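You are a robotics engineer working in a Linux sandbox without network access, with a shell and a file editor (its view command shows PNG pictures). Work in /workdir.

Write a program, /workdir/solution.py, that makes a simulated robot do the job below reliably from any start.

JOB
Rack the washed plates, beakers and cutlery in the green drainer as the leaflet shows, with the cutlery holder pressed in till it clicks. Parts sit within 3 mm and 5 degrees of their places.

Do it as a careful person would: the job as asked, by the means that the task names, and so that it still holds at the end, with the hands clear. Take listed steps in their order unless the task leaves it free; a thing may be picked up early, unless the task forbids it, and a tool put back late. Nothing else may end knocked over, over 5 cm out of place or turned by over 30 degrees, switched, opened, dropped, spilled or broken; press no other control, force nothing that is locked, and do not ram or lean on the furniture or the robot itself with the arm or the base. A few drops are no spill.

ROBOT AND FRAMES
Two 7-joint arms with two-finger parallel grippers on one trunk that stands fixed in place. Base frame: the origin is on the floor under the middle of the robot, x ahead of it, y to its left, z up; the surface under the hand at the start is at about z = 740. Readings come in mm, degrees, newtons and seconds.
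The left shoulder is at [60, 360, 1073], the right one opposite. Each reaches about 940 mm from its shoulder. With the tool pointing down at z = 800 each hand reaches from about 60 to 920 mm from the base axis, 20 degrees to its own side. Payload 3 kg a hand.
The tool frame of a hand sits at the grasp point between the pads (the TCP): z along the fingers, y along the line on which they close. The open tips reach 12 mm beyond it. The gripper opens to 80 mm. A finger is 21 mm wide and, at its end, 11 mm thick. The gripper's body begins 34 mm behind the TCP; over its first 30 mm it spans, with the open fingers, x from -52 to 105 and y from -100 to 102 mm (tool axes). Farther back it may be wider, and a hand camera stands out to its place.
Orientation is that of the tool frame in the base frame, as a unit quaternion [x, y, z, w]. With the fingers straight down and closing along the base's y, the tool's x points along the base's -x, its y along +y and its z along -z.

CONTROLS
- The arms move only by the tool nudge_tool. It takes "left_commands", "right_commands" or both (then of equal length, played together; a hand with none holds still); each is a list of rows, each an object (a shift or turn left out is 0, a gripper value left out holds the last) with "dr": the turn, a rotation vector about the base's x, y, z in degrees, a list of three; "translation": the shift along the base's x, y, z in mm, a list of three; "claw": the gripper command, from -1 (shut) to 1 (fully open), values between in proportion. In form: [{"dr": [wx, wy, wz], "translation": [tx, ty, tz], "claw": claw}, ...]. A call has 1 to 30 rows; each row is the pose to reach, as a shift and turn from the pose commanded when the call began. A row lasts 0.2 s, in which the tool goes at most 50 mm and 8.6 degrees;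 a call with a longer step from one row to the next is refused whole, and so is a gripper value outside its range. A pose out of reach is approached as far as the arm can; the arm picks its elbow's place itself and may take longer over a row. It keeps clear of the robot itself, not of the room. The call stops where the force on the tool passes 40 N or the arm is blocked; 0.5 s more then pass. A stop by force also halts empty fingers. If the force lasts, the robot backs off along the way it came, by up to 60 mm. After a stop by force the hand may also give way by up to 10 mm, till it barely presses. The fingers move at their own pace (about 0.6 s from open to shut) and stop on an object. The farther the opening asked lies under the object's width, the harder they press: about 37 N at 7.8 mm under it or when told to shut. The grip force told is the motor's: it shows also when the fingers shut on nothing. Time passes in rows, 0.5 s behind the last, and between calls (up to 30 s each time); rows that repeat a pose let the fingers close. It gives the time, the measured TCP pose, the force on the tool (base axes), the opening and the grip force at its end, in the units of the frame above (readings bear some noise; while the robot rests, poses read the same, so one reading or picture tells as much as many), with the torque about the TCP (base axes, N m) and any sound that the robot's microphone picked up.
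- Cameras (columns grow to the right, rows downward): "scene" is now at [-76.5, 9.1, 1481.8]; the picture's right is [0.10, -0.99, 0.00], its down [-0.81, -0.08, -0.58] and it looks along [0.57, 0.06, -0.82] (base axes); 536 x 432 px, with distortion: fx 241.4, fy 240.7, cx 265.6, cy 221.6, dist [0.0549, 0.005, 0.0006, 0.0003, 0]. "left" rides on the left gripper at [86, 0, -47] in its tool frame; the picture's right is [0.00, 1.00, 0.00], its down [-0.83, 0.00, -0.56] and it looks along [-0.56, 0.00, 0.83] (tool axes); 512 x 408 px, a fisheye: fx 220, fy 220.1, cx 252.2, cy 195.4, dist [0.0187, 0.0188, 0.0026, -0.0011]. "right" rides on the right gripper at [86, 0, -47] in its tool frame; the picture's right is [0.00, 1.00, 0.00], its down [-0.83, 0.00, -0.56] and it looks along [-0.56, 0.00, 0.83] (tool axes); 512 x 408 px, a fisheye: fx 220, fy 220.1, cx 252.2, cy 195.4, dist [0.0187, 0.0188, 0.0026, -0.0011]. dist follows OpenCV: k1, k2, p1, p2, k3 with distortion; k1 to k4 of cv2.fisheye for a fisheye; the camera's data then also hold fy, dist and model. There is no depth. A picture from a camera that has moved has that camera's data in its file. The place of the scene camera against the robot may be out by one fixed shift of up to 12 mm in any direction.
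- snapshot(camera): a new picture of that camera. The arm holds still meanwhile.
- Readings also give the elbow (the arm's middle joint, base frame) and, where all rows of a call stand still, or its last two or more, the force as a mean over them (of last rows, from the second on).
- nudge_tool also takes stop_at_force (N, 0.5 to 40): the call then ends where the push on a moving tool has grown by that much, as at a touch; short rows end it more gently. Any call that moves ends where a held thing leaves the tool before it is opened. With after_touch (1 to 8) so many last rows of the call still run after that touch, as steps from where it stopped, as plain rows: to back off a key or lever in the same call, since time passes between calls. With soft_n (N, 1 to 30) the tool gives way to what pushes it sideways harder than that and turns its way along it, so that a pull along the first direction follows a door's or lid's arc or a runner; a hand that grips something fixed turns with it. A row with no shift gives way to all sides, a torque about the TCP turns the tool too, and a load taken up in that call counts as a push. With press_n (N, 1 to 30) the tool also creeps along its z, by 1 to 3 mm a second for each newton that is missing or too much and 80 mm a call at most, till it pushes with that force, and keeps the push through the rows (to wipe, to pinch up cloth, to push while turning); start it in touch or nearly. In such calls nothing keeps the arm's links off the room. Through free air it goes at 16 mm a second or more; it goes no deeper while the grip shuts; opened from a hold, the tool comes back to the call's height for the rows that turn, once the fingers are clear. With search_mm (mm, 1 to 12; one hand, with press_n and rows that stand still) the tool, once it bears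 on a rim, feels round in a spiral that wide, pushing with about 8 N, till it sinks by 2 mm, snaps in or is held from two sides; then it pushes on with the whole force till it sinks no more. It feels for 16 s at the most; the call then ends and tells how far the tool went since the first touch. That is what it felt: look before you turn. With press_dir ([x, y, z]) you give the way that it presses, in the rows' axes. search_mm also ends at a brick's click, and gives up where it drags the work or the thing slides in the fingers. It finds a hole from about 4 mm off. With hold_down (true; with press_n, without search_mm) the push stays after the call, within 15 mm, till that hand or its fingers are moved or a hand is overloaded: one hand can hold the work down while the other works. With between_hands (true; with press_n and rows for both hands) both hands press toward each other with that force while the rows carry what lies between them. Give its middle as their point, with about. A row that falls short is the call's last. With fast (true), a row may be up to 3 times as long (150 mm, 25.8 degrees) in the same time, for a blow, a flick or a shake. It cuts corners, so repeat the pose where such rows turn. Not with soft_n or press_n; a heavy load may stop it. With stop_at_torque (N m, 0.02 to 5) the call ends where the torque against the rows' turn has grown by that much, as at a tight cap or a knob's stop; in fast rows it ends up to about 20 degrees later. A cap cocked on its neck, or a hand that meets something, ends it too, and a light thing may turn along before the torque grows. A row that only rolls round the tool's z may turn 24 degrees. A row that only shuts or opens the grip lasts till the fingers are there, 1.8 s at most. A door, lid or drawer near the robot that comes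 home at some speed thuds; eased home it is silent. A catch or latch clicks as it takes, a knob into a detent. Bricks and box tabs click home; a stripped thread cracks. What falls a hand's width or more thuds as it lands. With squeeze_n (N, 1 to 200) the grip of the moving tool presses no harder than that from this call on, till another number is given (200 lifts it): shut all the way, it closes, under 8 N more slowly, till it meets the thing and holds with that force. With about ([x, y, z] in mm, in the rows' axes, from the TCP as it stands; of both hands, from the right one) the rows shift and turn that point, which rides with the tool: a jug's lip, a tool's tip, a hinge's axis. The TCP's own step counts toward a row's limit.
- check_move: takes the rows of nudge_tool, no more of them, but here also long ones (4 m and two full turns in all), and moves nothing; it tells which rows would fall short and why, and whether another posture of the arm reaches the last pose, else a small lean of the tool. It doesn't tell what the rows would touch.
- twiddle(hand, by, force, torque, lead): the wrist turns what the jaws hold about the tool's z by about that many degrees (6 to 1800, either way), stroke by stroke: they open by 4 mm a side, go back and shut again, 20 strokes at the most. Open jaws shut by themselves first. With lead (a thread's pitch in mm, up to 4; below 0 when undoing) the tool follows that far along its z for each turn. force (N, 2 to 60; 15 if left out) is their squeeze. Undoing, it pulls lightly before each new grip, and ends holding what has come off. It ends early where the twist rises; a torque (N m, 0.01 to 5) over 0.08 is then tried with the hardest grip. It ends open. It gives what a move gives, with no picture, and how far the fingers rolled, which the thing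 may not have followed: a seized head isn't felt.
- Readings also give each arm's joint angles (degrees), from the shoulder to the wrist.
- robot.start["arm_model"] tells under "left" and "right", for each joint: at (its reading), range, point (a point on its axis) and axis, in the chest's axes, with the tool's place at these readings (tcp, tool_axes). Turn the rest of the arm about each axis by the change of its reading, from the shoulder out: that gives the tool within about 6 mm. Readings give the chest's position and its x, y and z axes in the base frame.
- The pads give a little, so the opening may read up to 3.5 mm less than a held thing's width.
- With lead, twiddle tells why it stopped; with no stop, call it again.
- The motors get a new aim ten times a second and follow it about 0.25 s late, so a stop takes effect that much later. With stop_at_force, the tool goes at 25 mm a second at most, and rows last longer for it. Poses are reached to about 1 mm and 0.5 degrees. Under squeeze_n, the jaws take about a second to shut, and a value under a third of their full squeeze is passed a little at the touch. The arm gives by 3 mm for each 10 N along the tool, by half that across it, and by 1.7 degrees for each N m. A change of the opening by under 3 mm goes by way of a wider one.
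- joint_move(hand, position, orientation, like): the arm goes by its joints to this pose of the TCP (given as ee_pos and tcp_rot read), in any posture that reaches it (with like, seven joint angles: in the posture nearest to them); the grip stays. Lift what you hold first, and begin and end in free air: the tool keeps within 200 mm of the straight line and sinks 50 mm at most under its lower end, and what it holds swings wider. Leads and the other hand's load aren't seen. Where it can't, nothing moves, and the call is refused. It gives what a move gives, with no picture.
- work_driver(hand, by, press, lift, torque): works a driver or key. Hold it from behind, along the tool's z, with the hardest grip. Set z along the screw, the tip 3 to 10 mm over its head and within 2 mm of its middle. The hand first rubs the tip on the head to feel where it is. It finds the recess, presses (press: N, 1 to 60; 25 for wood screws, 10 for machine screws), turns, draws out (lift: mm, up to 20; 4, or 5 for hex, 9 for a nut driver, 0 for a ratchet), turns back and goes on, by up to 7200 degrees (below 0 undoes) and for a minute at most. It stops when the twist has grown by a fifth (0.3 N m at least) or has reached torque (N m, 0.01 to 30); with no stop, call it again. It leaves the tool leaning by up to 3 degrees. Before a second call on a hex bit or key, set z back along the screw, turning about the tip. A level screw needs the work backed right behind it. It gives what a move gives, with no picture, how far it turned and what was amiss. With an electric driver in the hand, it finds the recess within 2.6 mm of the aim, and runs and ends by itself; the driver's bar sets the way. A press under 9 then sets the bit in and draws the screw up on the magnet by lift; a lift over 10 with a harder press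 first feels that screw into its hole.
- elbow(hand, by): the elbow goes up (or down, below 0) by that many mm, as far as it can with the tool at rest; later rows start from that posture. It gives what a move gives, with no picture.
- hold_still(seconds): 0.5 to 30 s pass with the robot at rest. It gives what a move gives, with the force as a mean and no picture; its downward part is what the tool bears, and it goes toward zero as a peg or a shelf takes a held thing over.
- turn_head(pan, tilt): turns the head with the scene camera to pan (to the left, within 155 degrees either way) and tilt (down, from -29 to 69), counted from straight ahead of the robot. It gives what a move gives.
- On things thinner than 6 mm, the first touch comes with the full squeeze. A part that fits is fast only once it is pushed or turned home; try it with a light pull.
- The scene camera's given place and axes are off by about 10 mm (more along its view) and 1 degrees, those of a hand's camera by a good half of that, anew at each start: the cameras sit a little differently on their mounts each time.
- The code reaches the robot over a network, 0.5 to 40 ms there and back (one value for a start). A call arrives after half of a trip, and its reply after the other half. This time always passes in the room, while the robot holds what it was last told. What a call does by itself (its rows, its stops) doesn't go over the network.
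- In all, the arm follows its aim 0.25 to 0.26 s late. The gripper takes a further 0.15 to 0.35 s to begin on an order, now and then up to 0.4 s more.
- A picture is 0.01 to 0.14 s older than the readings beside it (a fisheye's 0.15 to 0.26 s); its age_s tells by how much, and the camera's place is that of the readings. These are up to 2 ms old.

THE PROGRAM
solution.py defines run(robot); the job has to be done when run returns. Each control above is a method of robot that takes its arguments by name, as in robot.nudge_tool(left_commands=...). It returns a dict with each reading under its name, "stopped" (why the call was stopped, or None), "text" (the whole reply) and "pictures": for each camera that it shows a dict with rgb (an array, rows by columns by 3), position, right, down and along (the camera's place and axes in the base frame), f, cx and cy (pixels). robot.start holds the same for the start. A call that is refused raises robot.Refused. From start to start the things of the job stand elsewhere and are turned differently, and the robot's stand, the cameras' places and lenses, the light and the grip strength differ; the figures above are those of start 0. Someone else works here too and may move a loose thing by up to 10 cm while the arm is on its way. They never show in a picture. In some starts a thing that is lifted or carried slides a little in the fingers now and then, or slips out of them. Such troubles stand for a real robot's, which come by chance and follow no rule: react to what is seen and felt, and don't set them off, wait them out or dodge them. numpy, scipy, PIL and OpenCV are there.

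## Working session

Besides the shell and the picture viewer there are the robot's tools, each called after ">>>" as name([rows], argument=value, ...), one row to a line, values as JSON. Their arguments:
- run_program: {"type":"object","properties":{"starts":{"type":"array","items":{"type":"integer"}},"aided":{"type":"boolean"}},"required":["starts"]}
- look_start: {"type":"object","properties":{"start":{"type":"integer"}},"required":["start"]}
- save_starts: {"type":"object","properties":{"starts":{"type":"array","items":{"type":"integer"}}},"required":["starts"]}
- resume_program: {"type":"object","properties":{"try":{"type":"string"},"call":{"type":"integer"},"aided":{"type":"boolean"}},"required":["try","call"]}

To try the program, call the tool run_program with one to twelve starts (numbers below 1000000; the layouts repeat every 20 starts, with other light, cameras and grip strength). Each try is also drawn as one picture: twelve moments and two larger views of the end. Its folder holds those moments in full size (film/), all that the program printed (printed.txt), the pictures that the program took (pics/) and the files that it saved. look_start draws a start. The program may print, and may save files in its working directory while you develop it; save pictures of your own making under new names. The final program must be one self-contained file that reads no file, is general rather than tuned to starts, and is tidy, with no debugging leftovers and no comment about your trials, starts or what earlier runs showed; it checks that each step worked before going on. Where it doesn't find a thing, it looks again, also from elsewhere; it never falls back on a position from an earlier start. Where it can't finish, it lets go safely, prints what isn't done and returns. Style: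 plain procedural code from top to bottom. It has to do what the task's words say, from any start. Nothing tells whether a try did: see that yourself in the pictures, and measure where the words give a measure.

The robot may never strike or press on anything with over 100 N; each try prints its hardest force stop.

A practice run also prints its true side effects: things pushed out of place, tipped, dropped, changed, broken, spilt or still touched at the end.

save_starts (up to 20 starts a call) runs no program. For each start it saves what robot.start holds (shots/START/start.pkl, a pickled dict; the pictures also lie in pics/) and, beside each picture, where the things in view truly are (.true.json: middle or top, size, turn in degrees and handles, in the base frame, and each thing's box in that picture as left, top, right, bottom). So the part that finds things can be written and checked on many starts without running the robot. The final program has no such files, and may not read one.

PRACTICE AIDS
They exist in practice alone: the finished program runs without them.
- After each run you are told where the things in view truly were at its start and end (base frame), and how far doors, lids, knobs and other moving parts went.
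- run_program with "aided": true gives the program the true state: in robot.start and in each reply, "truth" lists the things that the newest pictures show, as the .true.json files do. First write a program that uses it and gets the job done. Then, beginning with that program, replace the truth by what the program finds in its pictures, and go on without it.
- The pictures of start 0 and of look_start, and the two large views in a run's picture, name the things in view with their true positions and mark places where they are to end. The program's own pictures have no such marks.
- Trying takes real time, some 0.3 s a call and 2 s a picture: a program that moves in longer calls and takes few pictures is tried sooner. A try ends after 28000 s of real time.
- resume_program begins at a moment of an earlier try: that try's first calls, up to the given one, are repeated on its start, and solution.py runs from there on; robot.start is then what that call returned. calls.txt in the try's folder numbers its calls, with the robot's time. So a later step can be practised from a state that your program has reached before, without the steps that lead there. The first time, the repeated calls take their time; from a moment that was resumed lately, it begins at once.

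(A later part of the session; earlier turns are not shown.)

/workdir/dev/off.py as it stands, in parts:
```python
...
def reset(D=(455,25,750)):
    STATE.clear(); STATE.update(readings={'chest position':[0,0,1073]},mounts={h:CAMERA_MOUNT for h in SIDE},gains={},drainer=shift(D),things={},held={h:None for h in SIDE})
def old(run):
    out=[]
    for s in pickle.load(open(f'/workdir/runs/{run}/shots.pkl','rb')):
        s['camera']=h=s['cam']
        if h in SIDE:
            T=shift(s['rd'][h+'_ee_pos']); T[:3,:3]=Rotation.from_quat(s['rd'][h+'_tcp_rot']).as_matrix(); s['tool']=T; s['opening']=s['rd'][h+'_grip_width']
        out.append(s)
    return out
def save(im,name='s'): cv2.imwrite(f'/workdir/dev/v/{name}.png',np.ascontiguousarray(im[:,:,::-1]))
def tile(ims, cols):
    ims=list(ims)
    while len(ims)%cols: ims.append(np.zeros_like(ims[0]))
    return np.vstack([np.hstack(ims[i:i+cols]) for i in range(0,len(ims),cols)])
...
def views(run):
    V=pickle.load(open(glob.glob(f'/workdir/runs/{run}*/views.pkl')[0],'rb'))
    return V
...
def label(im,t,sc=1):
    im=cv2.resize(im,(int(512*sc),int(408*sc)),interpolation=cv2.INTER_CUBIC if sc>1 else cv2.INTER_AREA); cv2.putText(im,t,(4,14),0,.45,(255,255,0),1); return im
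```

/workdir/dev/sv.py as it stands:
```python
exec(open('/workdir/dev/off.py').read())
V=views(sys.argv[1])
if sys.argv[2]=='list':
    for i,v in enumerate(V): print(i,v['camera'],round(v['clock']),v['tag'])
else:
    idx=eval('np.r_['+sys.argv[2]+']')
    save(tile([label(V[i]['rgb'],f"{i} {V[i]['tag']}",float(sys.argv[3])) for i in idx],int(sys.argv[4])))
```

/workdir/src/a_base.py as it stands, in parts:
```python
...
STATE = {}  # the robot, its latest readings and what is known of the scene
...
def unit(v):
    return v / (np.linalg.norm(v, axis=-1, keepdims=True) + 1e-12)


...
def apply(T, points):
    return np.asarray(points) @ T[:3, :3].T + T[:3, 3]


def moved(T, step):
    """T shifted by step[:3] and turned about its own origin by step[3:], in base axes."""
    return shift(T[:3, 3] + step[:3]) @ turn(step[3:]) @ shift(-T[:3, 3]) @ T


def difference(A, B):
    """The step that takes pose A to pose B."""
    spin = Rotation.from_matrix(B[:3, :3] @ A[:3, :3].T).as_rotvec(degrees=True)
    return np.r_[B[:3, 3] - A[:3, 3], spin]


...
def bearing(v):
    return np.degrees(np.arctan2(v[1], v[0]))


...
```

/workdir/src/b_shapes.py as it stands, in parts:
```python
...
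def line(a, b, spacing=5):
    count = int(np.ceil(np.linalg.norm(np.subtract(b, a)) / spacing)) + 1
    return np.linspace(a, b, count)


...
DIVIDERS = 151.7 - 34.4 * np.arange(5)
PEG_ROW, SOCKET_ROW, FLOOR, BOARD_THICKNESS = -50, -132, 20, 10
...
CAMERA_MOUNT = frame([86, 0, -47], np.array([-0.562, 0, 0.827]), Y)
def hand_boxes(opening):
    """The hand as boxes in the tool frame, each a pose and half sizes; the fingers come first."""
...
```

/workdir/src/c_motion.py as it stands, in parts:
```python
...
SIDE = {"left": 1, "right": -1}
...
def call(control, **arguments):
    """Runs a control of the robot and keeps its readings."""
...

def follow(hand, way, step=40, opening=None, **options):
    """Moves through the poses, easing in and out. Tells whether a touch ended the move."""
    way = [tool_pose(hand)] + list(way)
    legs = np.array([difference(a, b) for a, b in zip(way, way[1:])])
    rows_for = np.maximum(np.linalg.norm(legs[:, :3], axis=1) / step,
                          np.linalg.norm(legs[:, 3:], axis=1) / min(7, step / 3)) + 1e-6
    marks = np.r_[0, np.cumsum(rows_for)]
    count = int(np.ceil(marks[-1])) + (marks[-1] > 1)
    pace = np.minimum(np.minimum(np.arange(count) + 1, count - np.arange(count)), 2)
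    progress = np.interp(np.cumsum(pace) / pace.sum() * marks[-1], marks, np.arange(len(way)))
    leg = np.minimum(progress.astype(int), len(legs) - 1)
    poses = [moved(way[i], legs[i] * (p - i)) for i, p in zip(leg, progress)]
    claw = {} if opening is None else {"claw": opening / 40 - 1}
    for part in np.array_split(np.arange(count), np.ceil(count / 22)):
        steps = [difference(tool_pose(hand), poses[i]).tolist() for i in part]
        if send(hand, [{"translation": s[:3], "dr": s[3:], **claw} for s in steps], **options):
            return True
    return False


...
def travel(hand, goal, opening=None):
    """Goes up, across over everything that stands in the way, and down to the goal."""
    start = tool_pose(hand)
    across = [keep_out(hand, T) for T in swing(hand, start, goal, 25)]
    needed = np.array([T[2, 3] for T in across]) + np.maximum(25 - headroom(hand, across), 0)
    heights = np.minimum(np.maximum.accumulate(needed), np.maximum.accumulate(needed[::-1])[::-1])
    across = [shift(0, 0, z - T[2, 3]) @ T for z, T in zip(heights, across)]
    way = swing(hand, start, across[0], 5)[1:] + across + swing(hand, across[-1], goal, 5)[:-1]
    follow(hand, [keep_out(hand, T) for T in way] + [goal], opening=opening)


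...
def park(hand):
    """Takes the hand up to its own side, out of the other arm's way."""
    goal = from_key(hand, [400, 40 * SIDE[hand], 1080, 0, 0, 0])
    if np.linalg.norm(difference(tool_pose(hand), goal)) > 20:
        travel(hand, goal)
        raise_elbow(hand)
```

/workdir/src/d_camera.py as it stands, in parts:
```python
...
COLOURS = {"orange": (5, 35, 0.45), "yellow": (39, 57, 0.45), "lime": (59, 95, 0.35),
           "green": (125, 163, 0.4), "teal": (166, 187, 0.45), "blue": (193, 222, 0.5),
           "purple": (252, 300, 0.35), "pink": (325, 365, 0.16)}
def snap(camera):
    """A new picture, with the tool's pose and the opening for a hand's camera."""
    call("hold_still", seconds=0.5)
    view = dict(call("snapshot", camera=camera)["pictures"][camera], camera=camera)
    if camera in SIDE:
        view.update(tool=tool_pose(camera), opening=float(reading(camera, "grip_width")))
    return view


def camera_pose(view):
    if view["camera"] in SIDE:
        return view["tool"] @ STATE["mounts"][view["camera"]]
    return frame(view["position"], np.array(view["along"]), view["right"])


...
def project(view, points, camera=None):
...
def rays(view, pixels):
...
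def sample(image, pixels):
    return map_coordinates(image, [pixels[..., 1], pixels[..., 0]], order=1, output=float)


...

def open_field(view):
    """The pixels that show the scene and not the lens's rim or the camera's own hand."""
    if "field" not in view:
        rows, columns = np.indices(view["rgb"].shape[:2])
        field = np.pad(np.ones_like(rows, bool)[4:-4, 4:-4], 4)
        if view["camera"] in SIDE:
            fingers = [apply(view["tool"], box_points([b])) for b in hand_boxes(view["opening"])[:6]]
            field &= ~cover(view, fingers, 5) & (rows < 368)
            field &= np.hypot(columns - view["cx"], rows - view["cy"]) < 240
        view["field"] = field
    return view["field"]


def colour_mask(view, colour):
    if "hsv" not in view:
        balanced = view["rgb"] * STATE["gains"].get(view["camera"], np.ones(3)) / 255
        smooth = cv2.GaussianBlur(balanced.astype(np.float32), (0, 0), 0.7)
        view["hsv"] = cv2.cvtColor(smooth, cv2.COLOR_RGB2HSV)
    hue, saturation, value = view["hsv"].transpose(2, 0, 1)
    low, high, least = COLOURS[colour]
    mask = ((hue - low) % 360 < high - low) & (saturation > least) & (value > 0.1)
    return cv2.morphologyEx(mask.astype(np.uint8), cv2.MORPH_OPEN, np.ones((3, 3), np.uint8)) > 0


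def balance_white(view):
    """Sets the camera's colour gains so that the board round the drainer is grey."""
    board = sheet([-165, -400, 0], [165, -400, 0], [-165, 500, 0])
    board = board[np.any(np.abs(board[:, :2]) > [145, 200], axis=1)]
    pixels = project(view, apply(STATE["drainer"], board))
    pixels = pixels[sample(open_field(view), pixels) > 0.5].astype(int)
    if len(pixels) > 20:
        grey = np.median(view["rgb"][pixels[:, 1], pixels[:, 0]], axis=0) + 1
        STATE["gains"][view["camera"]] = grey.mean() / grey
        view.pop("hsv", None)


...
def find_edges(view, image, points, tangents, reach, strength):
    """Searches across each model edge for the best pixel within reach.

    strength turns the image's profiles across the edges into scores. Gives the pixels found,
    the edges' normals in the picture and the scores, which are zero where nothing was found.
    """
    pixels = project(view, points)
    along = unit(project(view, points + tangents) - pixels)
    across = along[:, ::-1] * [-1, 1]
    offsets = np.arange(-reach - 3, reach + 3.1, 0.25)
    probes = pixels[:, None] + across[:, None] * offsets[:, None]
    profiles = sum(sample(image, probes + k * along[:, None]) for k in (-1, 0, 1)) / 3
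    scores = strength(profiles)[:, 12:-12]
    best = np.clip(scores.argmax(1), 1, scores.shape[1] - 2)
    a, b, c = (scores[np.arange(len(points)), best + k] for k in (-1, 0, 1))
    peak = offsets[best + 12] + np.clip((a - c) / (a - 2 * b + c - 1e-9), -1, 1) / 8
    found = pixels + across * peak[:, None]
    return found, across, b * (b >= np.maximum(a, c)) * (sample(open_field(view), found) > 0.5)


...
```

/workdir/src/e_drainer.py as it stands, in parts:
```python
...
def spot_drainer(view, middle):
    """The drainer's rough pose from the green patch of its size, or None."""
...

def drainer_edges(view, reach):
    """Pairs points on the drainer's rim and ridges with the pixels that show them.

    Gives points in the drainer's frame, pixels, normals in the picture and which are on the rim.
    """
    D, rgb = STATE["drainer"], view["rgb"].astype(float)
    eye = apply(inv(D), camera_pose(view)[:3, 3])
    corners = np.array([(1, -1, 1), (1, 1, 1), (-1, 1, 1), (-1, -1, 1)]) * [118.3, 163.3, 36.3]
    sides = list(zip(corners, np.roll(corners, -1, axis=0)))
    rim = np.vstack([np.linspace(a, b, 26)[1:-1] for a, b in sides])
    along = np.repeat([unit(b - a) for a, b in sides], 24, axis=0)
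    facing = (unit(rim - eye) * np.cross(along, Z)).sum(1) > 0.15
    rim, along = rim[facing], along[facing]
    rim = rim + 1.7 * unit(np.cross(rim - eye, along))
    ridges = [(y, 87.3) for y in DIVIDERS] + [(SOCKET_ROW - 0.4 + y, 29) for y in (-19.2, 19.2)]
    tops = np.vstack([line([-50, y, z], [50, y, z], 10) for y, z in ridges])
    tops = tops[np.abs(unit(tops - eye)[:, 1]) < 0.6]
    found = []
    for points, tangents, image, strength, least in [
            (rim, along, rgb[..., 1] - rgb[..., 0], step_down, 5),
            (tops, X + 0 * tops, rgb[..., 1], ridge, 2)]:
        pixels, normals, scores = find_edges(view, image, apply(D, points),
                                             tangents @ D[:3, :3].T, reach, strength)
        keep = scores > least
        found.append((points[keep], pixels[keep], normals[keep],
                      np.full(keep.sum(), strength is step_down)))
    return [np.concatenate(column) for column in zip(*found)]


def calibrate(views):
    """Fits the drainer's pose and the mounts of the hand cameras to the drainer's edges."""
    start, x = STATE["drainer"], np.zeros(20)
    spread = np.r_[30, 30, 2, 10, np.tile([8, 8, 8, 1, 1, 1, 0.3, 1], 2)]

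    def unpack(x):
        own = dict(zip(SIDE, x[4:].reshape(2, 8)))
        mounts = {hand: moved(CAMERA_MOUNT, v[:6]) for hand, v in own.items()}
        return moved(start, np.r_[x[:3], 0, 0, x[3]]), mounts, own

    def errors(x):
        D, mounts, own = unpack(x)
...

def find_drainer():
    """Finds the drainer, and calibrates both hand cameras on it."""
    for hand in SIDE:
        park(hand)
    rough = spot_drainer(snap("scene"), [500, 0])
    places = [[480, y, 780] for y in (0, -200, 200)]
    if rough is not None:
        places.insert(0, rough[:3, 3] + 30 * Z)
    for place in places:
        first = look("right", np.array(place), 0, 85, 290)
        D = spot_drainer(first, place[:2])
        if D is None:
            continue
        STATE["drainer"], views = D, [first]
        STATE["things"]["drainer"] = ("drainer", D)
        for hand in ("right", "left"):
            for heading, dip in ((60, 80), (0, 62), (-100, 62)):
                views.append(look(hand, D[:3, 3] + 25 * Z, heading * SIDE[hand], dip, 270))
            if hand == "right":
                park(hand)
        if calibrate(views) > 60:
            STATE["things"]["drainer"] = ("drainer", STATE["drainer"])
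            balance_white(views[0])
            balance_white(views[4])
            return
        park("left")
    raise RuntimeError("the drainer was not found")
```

View /workdir/dev/v/s.png

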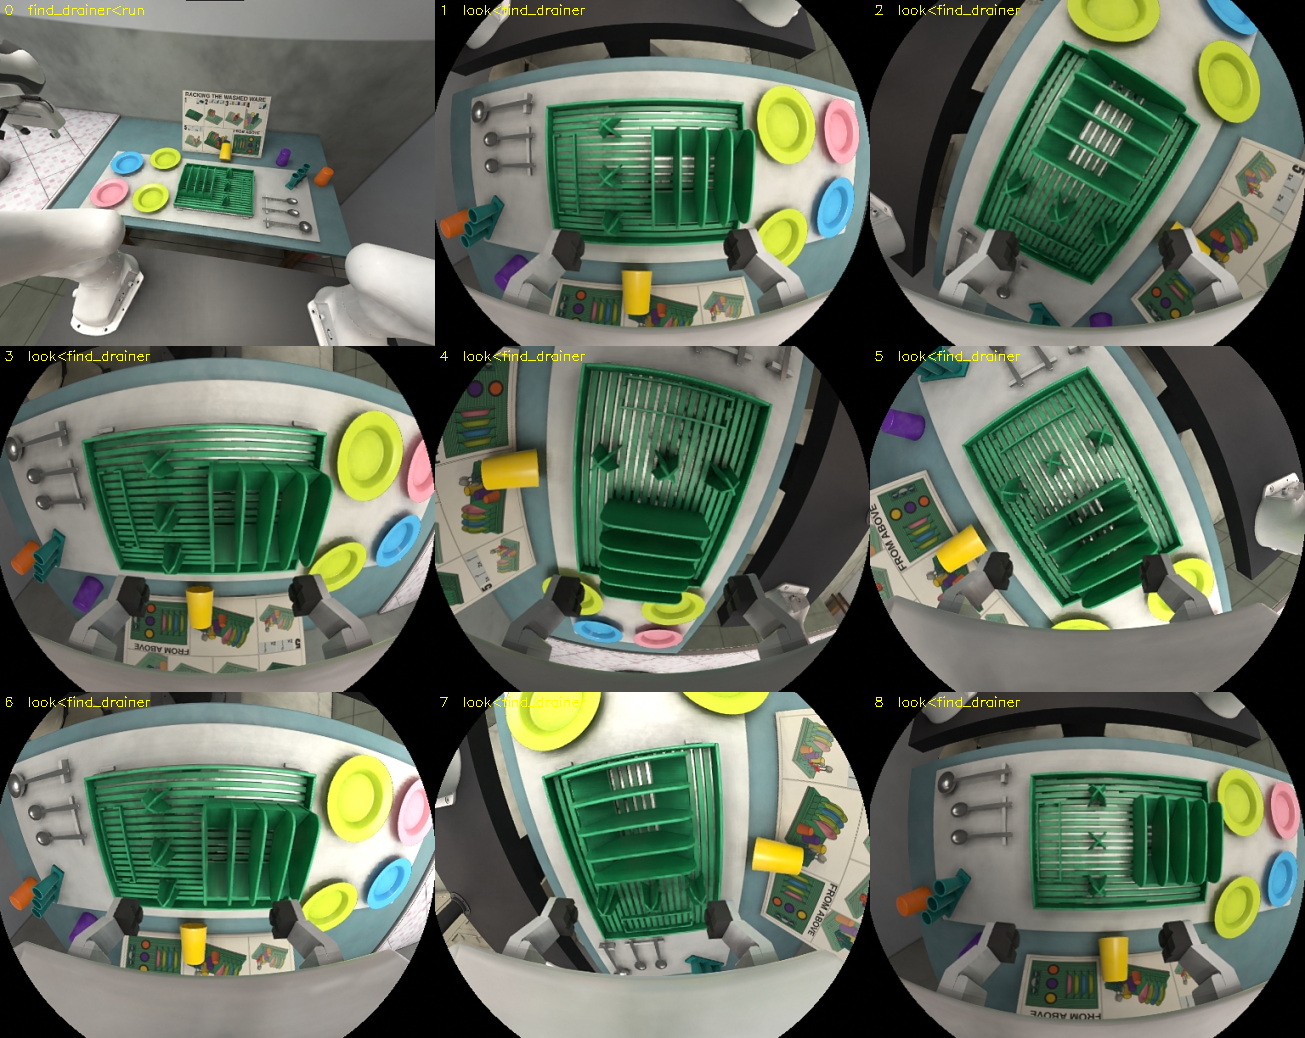

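```bash
cd /workdir; python - <<'E'
p='src/d_camera.py'; s=open(p).read()
a=s.index('def open_field'); b=s.index('def colour_mask')
s=s[:a]+'''def in_sight(view, pixels):
    """Which pixels show the scene, and not the lens's rim or the camera's own hand."""
    free = np.all((pixels > 3) & (pixels < np.array(view["rgb"].shape[1::-1]) - 4), axis=-1)
    if view["camera"] in SIDE:
        free &= np.linalg.norm(pixels - [view["cx"], view["cy"]], axis=-1) < 240
        eye, d = camera_pose(view)[:3, 3], rays(view, pixels)
        for box, half in hand_boxes(view["opening"])[:7]:
            into = inv(view["tool"] @ box)
            walls = np.array([-1, 1])[:, None, None] * np.add(half, 2.5) - apply(into, eye)
            hits = walls / (d @ into[:3, :3].T + 1e-12)
            free &= hits.min(0).max(-1) > hits.max(0).min(-1)
    return free


'''+s[b:]
s=s.replace('pixels[sample(open_field(view), pixels) > 0.5].astype(int)','pixels[in_sight(view, pixels)].astype(int)')
s=s.replace('(sample(open_field(view), found) > 0.5)','in_sight(view, found)')
s=s.replace('''    call("hold_still", seconds=0.5)
''','')
s=s.replace('''    if len(pixels) > 20:
        grey = np.median(view["rgb"][pixels[:, 1], pixels[:, 0]], axis=0) + 1
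''','''    colours = view["rgb"][pixels[:, 1], pixels[:, 0]].astype(float)
    colours = colours[(colours.max(1) < 245) & (colours.min(1) > 0.7 * colours.max(1))]
    if len(colours) > 20:
        grey = np.median(colours / colours.mean(1, keepdims=True), axis=0)
''')
open(p,'w').write(s)
p='src/c_motion.py'; s=open(p).read()
s=s.replace('''    poses = [moved(way[i], legs[i] * (p - i)) for i, p in zip(leg, progress)]
''','''    poses = [moved(way[i], legs[i] * (p - i)) for i, p in zip(leg, progress)] + [way[-1]] * rest
''').replace('def follow(hand, way, step=40, opening=None, **options):','def follow(hand, way, step=40, opening=None, rest=1, **options):')
s=s.replace('np.array_split(np.arange(count), np.ceil(count / 22))','np.array_split(np.arange(len(poses)), np.ceil(len(poses) / 30))')
s=s.replace("+ [goal], opening=opening)","+ [goal], opening=opening, rest=2)")
open(p,'w').write(s)
p='src/e_drainer.py'; s=open(p).read()
a=s.index('def drainer_edges'); b=s.index('def find_drainer')
s=s[:a]+'''def drainer_edges(view, reach):
    """Pairs points on the drainer's rim and ridges with the pixels that show them.

    Gives points in the drainer's frame, pixels, normals in the picture and which are on the rim.
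    With a wide reach only the outline of the filled green patch is used.
    """
    D, rgb = STATE["drainer"], view["rgb"].astype(float)
    eye = apply(inv(D), camera_pose(view)[:3, 3])
    corners = np.array([(1, -1, 1), (1, 1, 1), (-1, 1, 1), (-1, -1, 1)]) * [118.3, 163.3, 36.3]
    sides = list(zip(corners, np.roll(corners, -1, axis=0)))
    rim = np.vstack([np.linspace(a, b, 26)[1:-1] for a, b in sides])
    along = np.repeat([unit(b - a) for a, b in sides], 24, axis=0)
    facing = (unit(rim - eye) * np.cross(along, Z)).sum(1) > 0.15
    rim, along = rim[facing], along[facing]
    rim = rim + 1.7 * unit(np.cross(rim - eye, along))
    if reach > 5:
        green = cv2.morphologyEx(np.uint8(colour_mask(view, "green")), cv2.MORPH_CLOSE,
                                 np.ones((7, 7), np.uint8))
        patches = cv2.findContours(green, cv2.RETR_EXTERNAL, cv2.CHAIN_APPROX_NONE)[0]
        filled = cv2.drawContours(0 * green, sorted(patches, key=cv2.contourArea)[-1:], -1, 100, -1)
        searches = [(rim, along, filled, step_down, 5)]
    else:
        ridges = [(y, 87.3) for y in DIVIDERS] + [(SOCKET_ROW + y, 29) for y in (-19.6, 18.8)]
        tops = np.vstack([line([-50, y, z], [50, y, z], 10) for y, z in ridges])
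        tops = tops[np.abs(unit(tops - eye)[:, 1]) < 0.6]
        searches = [(rim, along, rgb[..., 1] - rgb[..., 0], step_down, 5),
                    (tops, X + 0 * tops, rgb[..., 1], ridge, 2)]
    found = []
    for points, tangents, image, strength, least in searches:
        pixels, normals, scores = find_edges(view, image, apply(D, points),
                                             tangents @ D[:3, :3].T, reach, strength)
        keep = scores > least
        found.append((points[keep], pixels[keep], normals[keep],
                      np.full(keep.sum(), strength is step_down)))
    return [np.concatenate(column) for column in zip(*found)]


def calibrate(views):
    """Fits the drainer's pose and the hand cameras' mounts to the drainer's edges.

    Tells whether most of the edges in every view then lie where they should.
    """
    start, x = STATE["drainer"], np.zeros(18)
    spread = np.r_[30, 30, 2, 10, np.tile([10, 10, 10, 1, 1, 1, 0.3], 2)]

    def adopt(x):
        own = dict(zip(SIDE, x[4:].reshape(2, 7)))
        STATE["mounts"] = {hand: moved(CAMERA_MOUNT, v[:6]) for hand, v in own.items()}
        STATE["drainer"] = moved(start, np.r_[x[:3], 0, 0, x[3]])
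        return [((project(view, apply(STATE["drainer"], points)) - pixels) * normals).sum(1)
                + on_rim * own[view["camera"]][6]
                for view, (points, pixels, normals, on_rim) in zip(views, pairs)]

    for reach, scale in ((40, 4), (20, 2), (8, 1), (3, 0.5), (3, 0.4), (3, 0.4)):
        pairs = [drainer_edges(view, reach) for view in views]
        x = least_squares(lambda x: np.concatenate(adopt(x) + [scale * x / spread]), x,
                          loss="cauchy", f_scale=scale, x_scale=spread, max_nfev=15).x
        errors = adopt(x)
    return all((np.abs(e) < 0.7).sum() > max(30, 0.6 * len(e)) for e in errors)


'''+s[b:]
s=s.replace("if calibrate(views) > 60:","if calibrate(views):").replace('''        park("left")
    raise''','''        STATE["mounts"] = {hand: CAMERA_MOUNT for hand in SIDE}
        park("left")
    raise''')
open(p,'w').write(s)
E
cat > /tmp/t.py <<'E'
exec(open('/workdir/dev/off.py').read())
V=views('015_start38'); reset()
D=spot_drainer(V[1],[450,70]); print(D[:3,3],bearing(D[:3,0])); STATE['drainer']=D
t=time.time(); n=calibrate(V[1:8]); print(n,time.time()-t,STATE['drainer'][:3,3],bearing(STATE['drainer'][:3,0]))
for h in SIDE: print(h,difference(CAMERA_MOUNT,STATE['mounts'][h]))
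ims=[]
for v in V[1:8]:
    P,px,n,rim=drainer_edges(v,3); e=((project(v,apply(STATE['drainer'],P))-px)*n).sum(1); print(len(e),(abs(e)<.7).sum(),np.median(e[rim]).round(2),np.median(abs(e[rim])).round(2),np.median(abs(e[~rim])).round(2))
    g=np.stack(np.meshgrid(np.arange(512),np.arange(408)),-1).reshape(-1,2).astype(float); f=in_sight(v,g).reshape(408,512)
    im=v['rgb'].copy(); im[cv2.morphologyEx(np.uint8(f),cv2.MORPH_GRADIENT,np.ones((2,2)))>0]=(255,0,0); ims.append(im)
save(tile([ims[1],ims[4]],2))
E
python /tmp/t.py
```

```text
[458.  96. 750.] 0.0
True 1.8470735549926758 [454.92  74.44 751.15] 0.19736861282000717
left [  0.95   3.62 -16.08   0.01  -0.31  -0.88]
right [ 0.94 -1.84  0.89  0.41 -0.22  0.49]
139 73 0.89 0.89 0.15
134 80 0.84 0.84 0.13
123 74 0.98 0.98 0.16
108 33 0.95 0.95 0.37
134 84 0.8 0.8 0.14
115 83 0.73 0.73 0.11
106 76 0.78 0.78 0.15
```

View /workdir/dev/v/s.png

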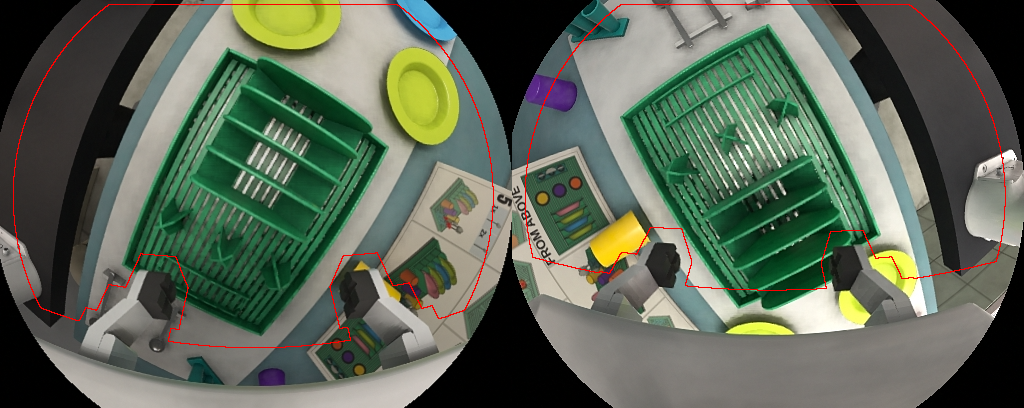

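```bash
cd /workdir; sed -i 's/rim = rim + 1.7 \* unit/rim = rim + 0.9 * unit/; s/spread = np.r_\[30, 30, 2, 10,/spread = np.r_[30, 30, 0.5, 10,/' src/e_drainer.py
cat > /tmp/t.py <<'E'
exec(open('/workdir/dev/off.py').read())
sh=old('009_start0')
for V,c in ((views('015_start38')[1:8],[450,70]),([sh[i] for i in [0,1,2,4,15,16,18]],[400,0])):
    reset(); STATE['drainer']=spot_drainer(V[0],c)
    t=time.time(); n=calibrate(V); print(n,time.time()-t,STATE['drainer'][:3,3],bearing(STATE['drainer'][:3,0]))
    for h in SIDE: print(h,difference(CAMERA_MOUNT,STATE['mounts'][h]))
    for v in V:
        P,px,n,rim=drainer_edges(v,3); e=((project(v,apply(STATE['drainer'],P))-px)*n).sum(1)
        key=np.where(rim,np.where(abs(P[:,1])>162,2+(P[:,1]>0),P[:,0]>0),4+(P[:,1]<0))
        print(len(e),(abs(e)<.7).sum(),np.array([np.median(e[key==k]) if (key==k).sum()>3 else np.nan for k in range(6)]))
E
python /tmp/t.py; python dev/sv.py 015_start38 list | tail -21 | tr '\n' ';'; python dev/sv.py 015_start38 15,16,17,24,27,28,29,30,31,32,33,34 0.65 4
```

```text
True 1.9490556716918945 [454.92  74.44 750.91] 0.14552246949330205
left [  1.04   3.78 -15.78   0.02  -0.35  -0.82]
right [ 0.97 -1.64  1.29  0.41 -0.27  0.55]
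141 133 [ 0.37  0.35  0.31 -0.3  -0.03 -0.17]
134 134 [ 0.27  0.32  0.11 -0.05 -0.06 -0.04]
123 110 [  nan  0.57  0.36 -0.4   0.11  0.19]
108 104 [ 0.51  0.26  0.4  -0.31  0.17 -0.44]
134 134 [ 0.23  0.23  0.09   nan -0.05 -0.34]
115 106 [  nan  0.2   0.14 -0.59  0.08 -0.03]
108 108 [ 0.13  0.29 -0.37   nan -0.07   nan]
True 1.7395687103271484 [404.86  24.86 749.71] -0.1066293530229202
left [ 4.86  4.4   5.96 -0.17 -0.53  0.3 ]
right [-4.6  -0.82  9.9  -0.04  0.35  0.02]
132 128 [ 0.45  0.13  0.38 -0.35  0.07 -0.02]
140 139 [ 0.49  0.42  0.43 -0.15 -0.05  0.22]
129 121 [  nan  0.16  0.26 -0.3  -0.12 -0.1 ]
76 72 [ 0.56  0.41   nan -0.43   nan -0.15]
145 134 [ 0.21  0.32  0.17  1.75  0.13 -0.42]
134 126 [  nan  0.29  0.37 -0.08  0.02  0.09]
123 112 [ 0.06  0.65 -0.24   nan  0.     nan]
14 left 93  look<find_drainer;15 left 101 leaflet look<run;16 left 104 small plate look<run;17 left 108 small plate look<run;18 left 113 small plate look<run;19 left 117 small plate look<run;20 left 120 small plate look<run;21 left 124 small plate look<run;22 left 129 small plate look<run;23 left 134 small plate look<run;24 scene 136 scene run<<module>;25 right 141 beaker look<run;26 right 146 beaker look<run;27 right 150 beaker look<run;28 right 154 beaker look<run;29 right 158 beaker look<run;30 right 164 beaker look<run;31 right 171 cutlery holder look<run;32 right 175 cutlery holder look<run;33 right 180 cutlery look<run;34 right 184 cutlery look<run;
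```

View /workdir/dev/v/s.png

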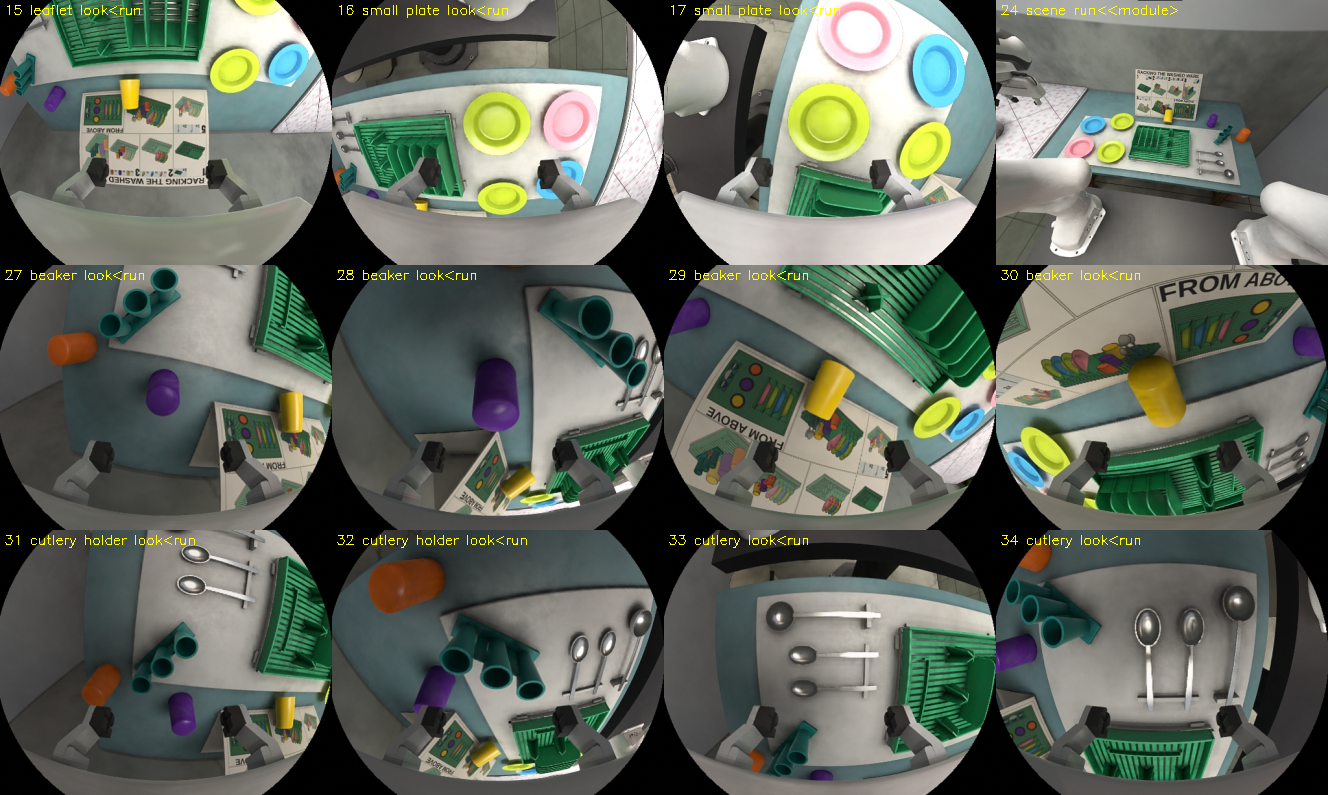

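```bash
cd /workdir; cat > /tmp/t.py <<'E'
exec(open('/workdir/dev/off.py').read())
V=views('015_start38'); reset(); STATE['drainer']=spot_drainer(V[1],[450,70]); calibrate(V[1:8]); balance_white(V[1]); balance_white(V[5]); balance_white(V[24]); print(STATE['gains'])
ims=[]
pal={'orange':(255,128,0),'yellow':(255,255,0),'lime':(160,255,0),'green':(0,140,0),'teal':(0,220,200),'blue':(0,100,255),'purple':(150,0,255),'pink':(255,120,170)}
for i in (22,31,32):
    v=V[i]; v.pop('hsv',None); m=np.zeros_like(v['rgb'])
    for c in COLOURS: m[colour_mask(v,c)]=pal[c]
    s=np.uint8(np.clip(v['hsv'][...,1]*255,0,255)); ims+=[label(v['rgb'],str(i),.85),label(m,'',.85),label(np.dstack([s]*3),'sat',.85)]
save(tile(ims,3))
v=V[32]; print(v['hsv'][60,300],v['hsv'][200,200],v['hsv'][170,190],v['hsv'][200,80]); v=V[31]; print(v['hsv'][100,170],v['hsv'][330,240])
E
python /tmp/t.py
```

```text
{'right': array([0.97, 0.99, 1.05]), 'left': array([0.98, 0.99, 1.03]), 'scene': array([0.98, 0.99, 1.03])}
[193.46   0.15   0.33] [174.53   0.98   0.06] [180.03   0.43   0.2 ] [195.62   0.27   0.37]
[194.04   0.22   0.32] [193.8    0.27   0.3 ]
```

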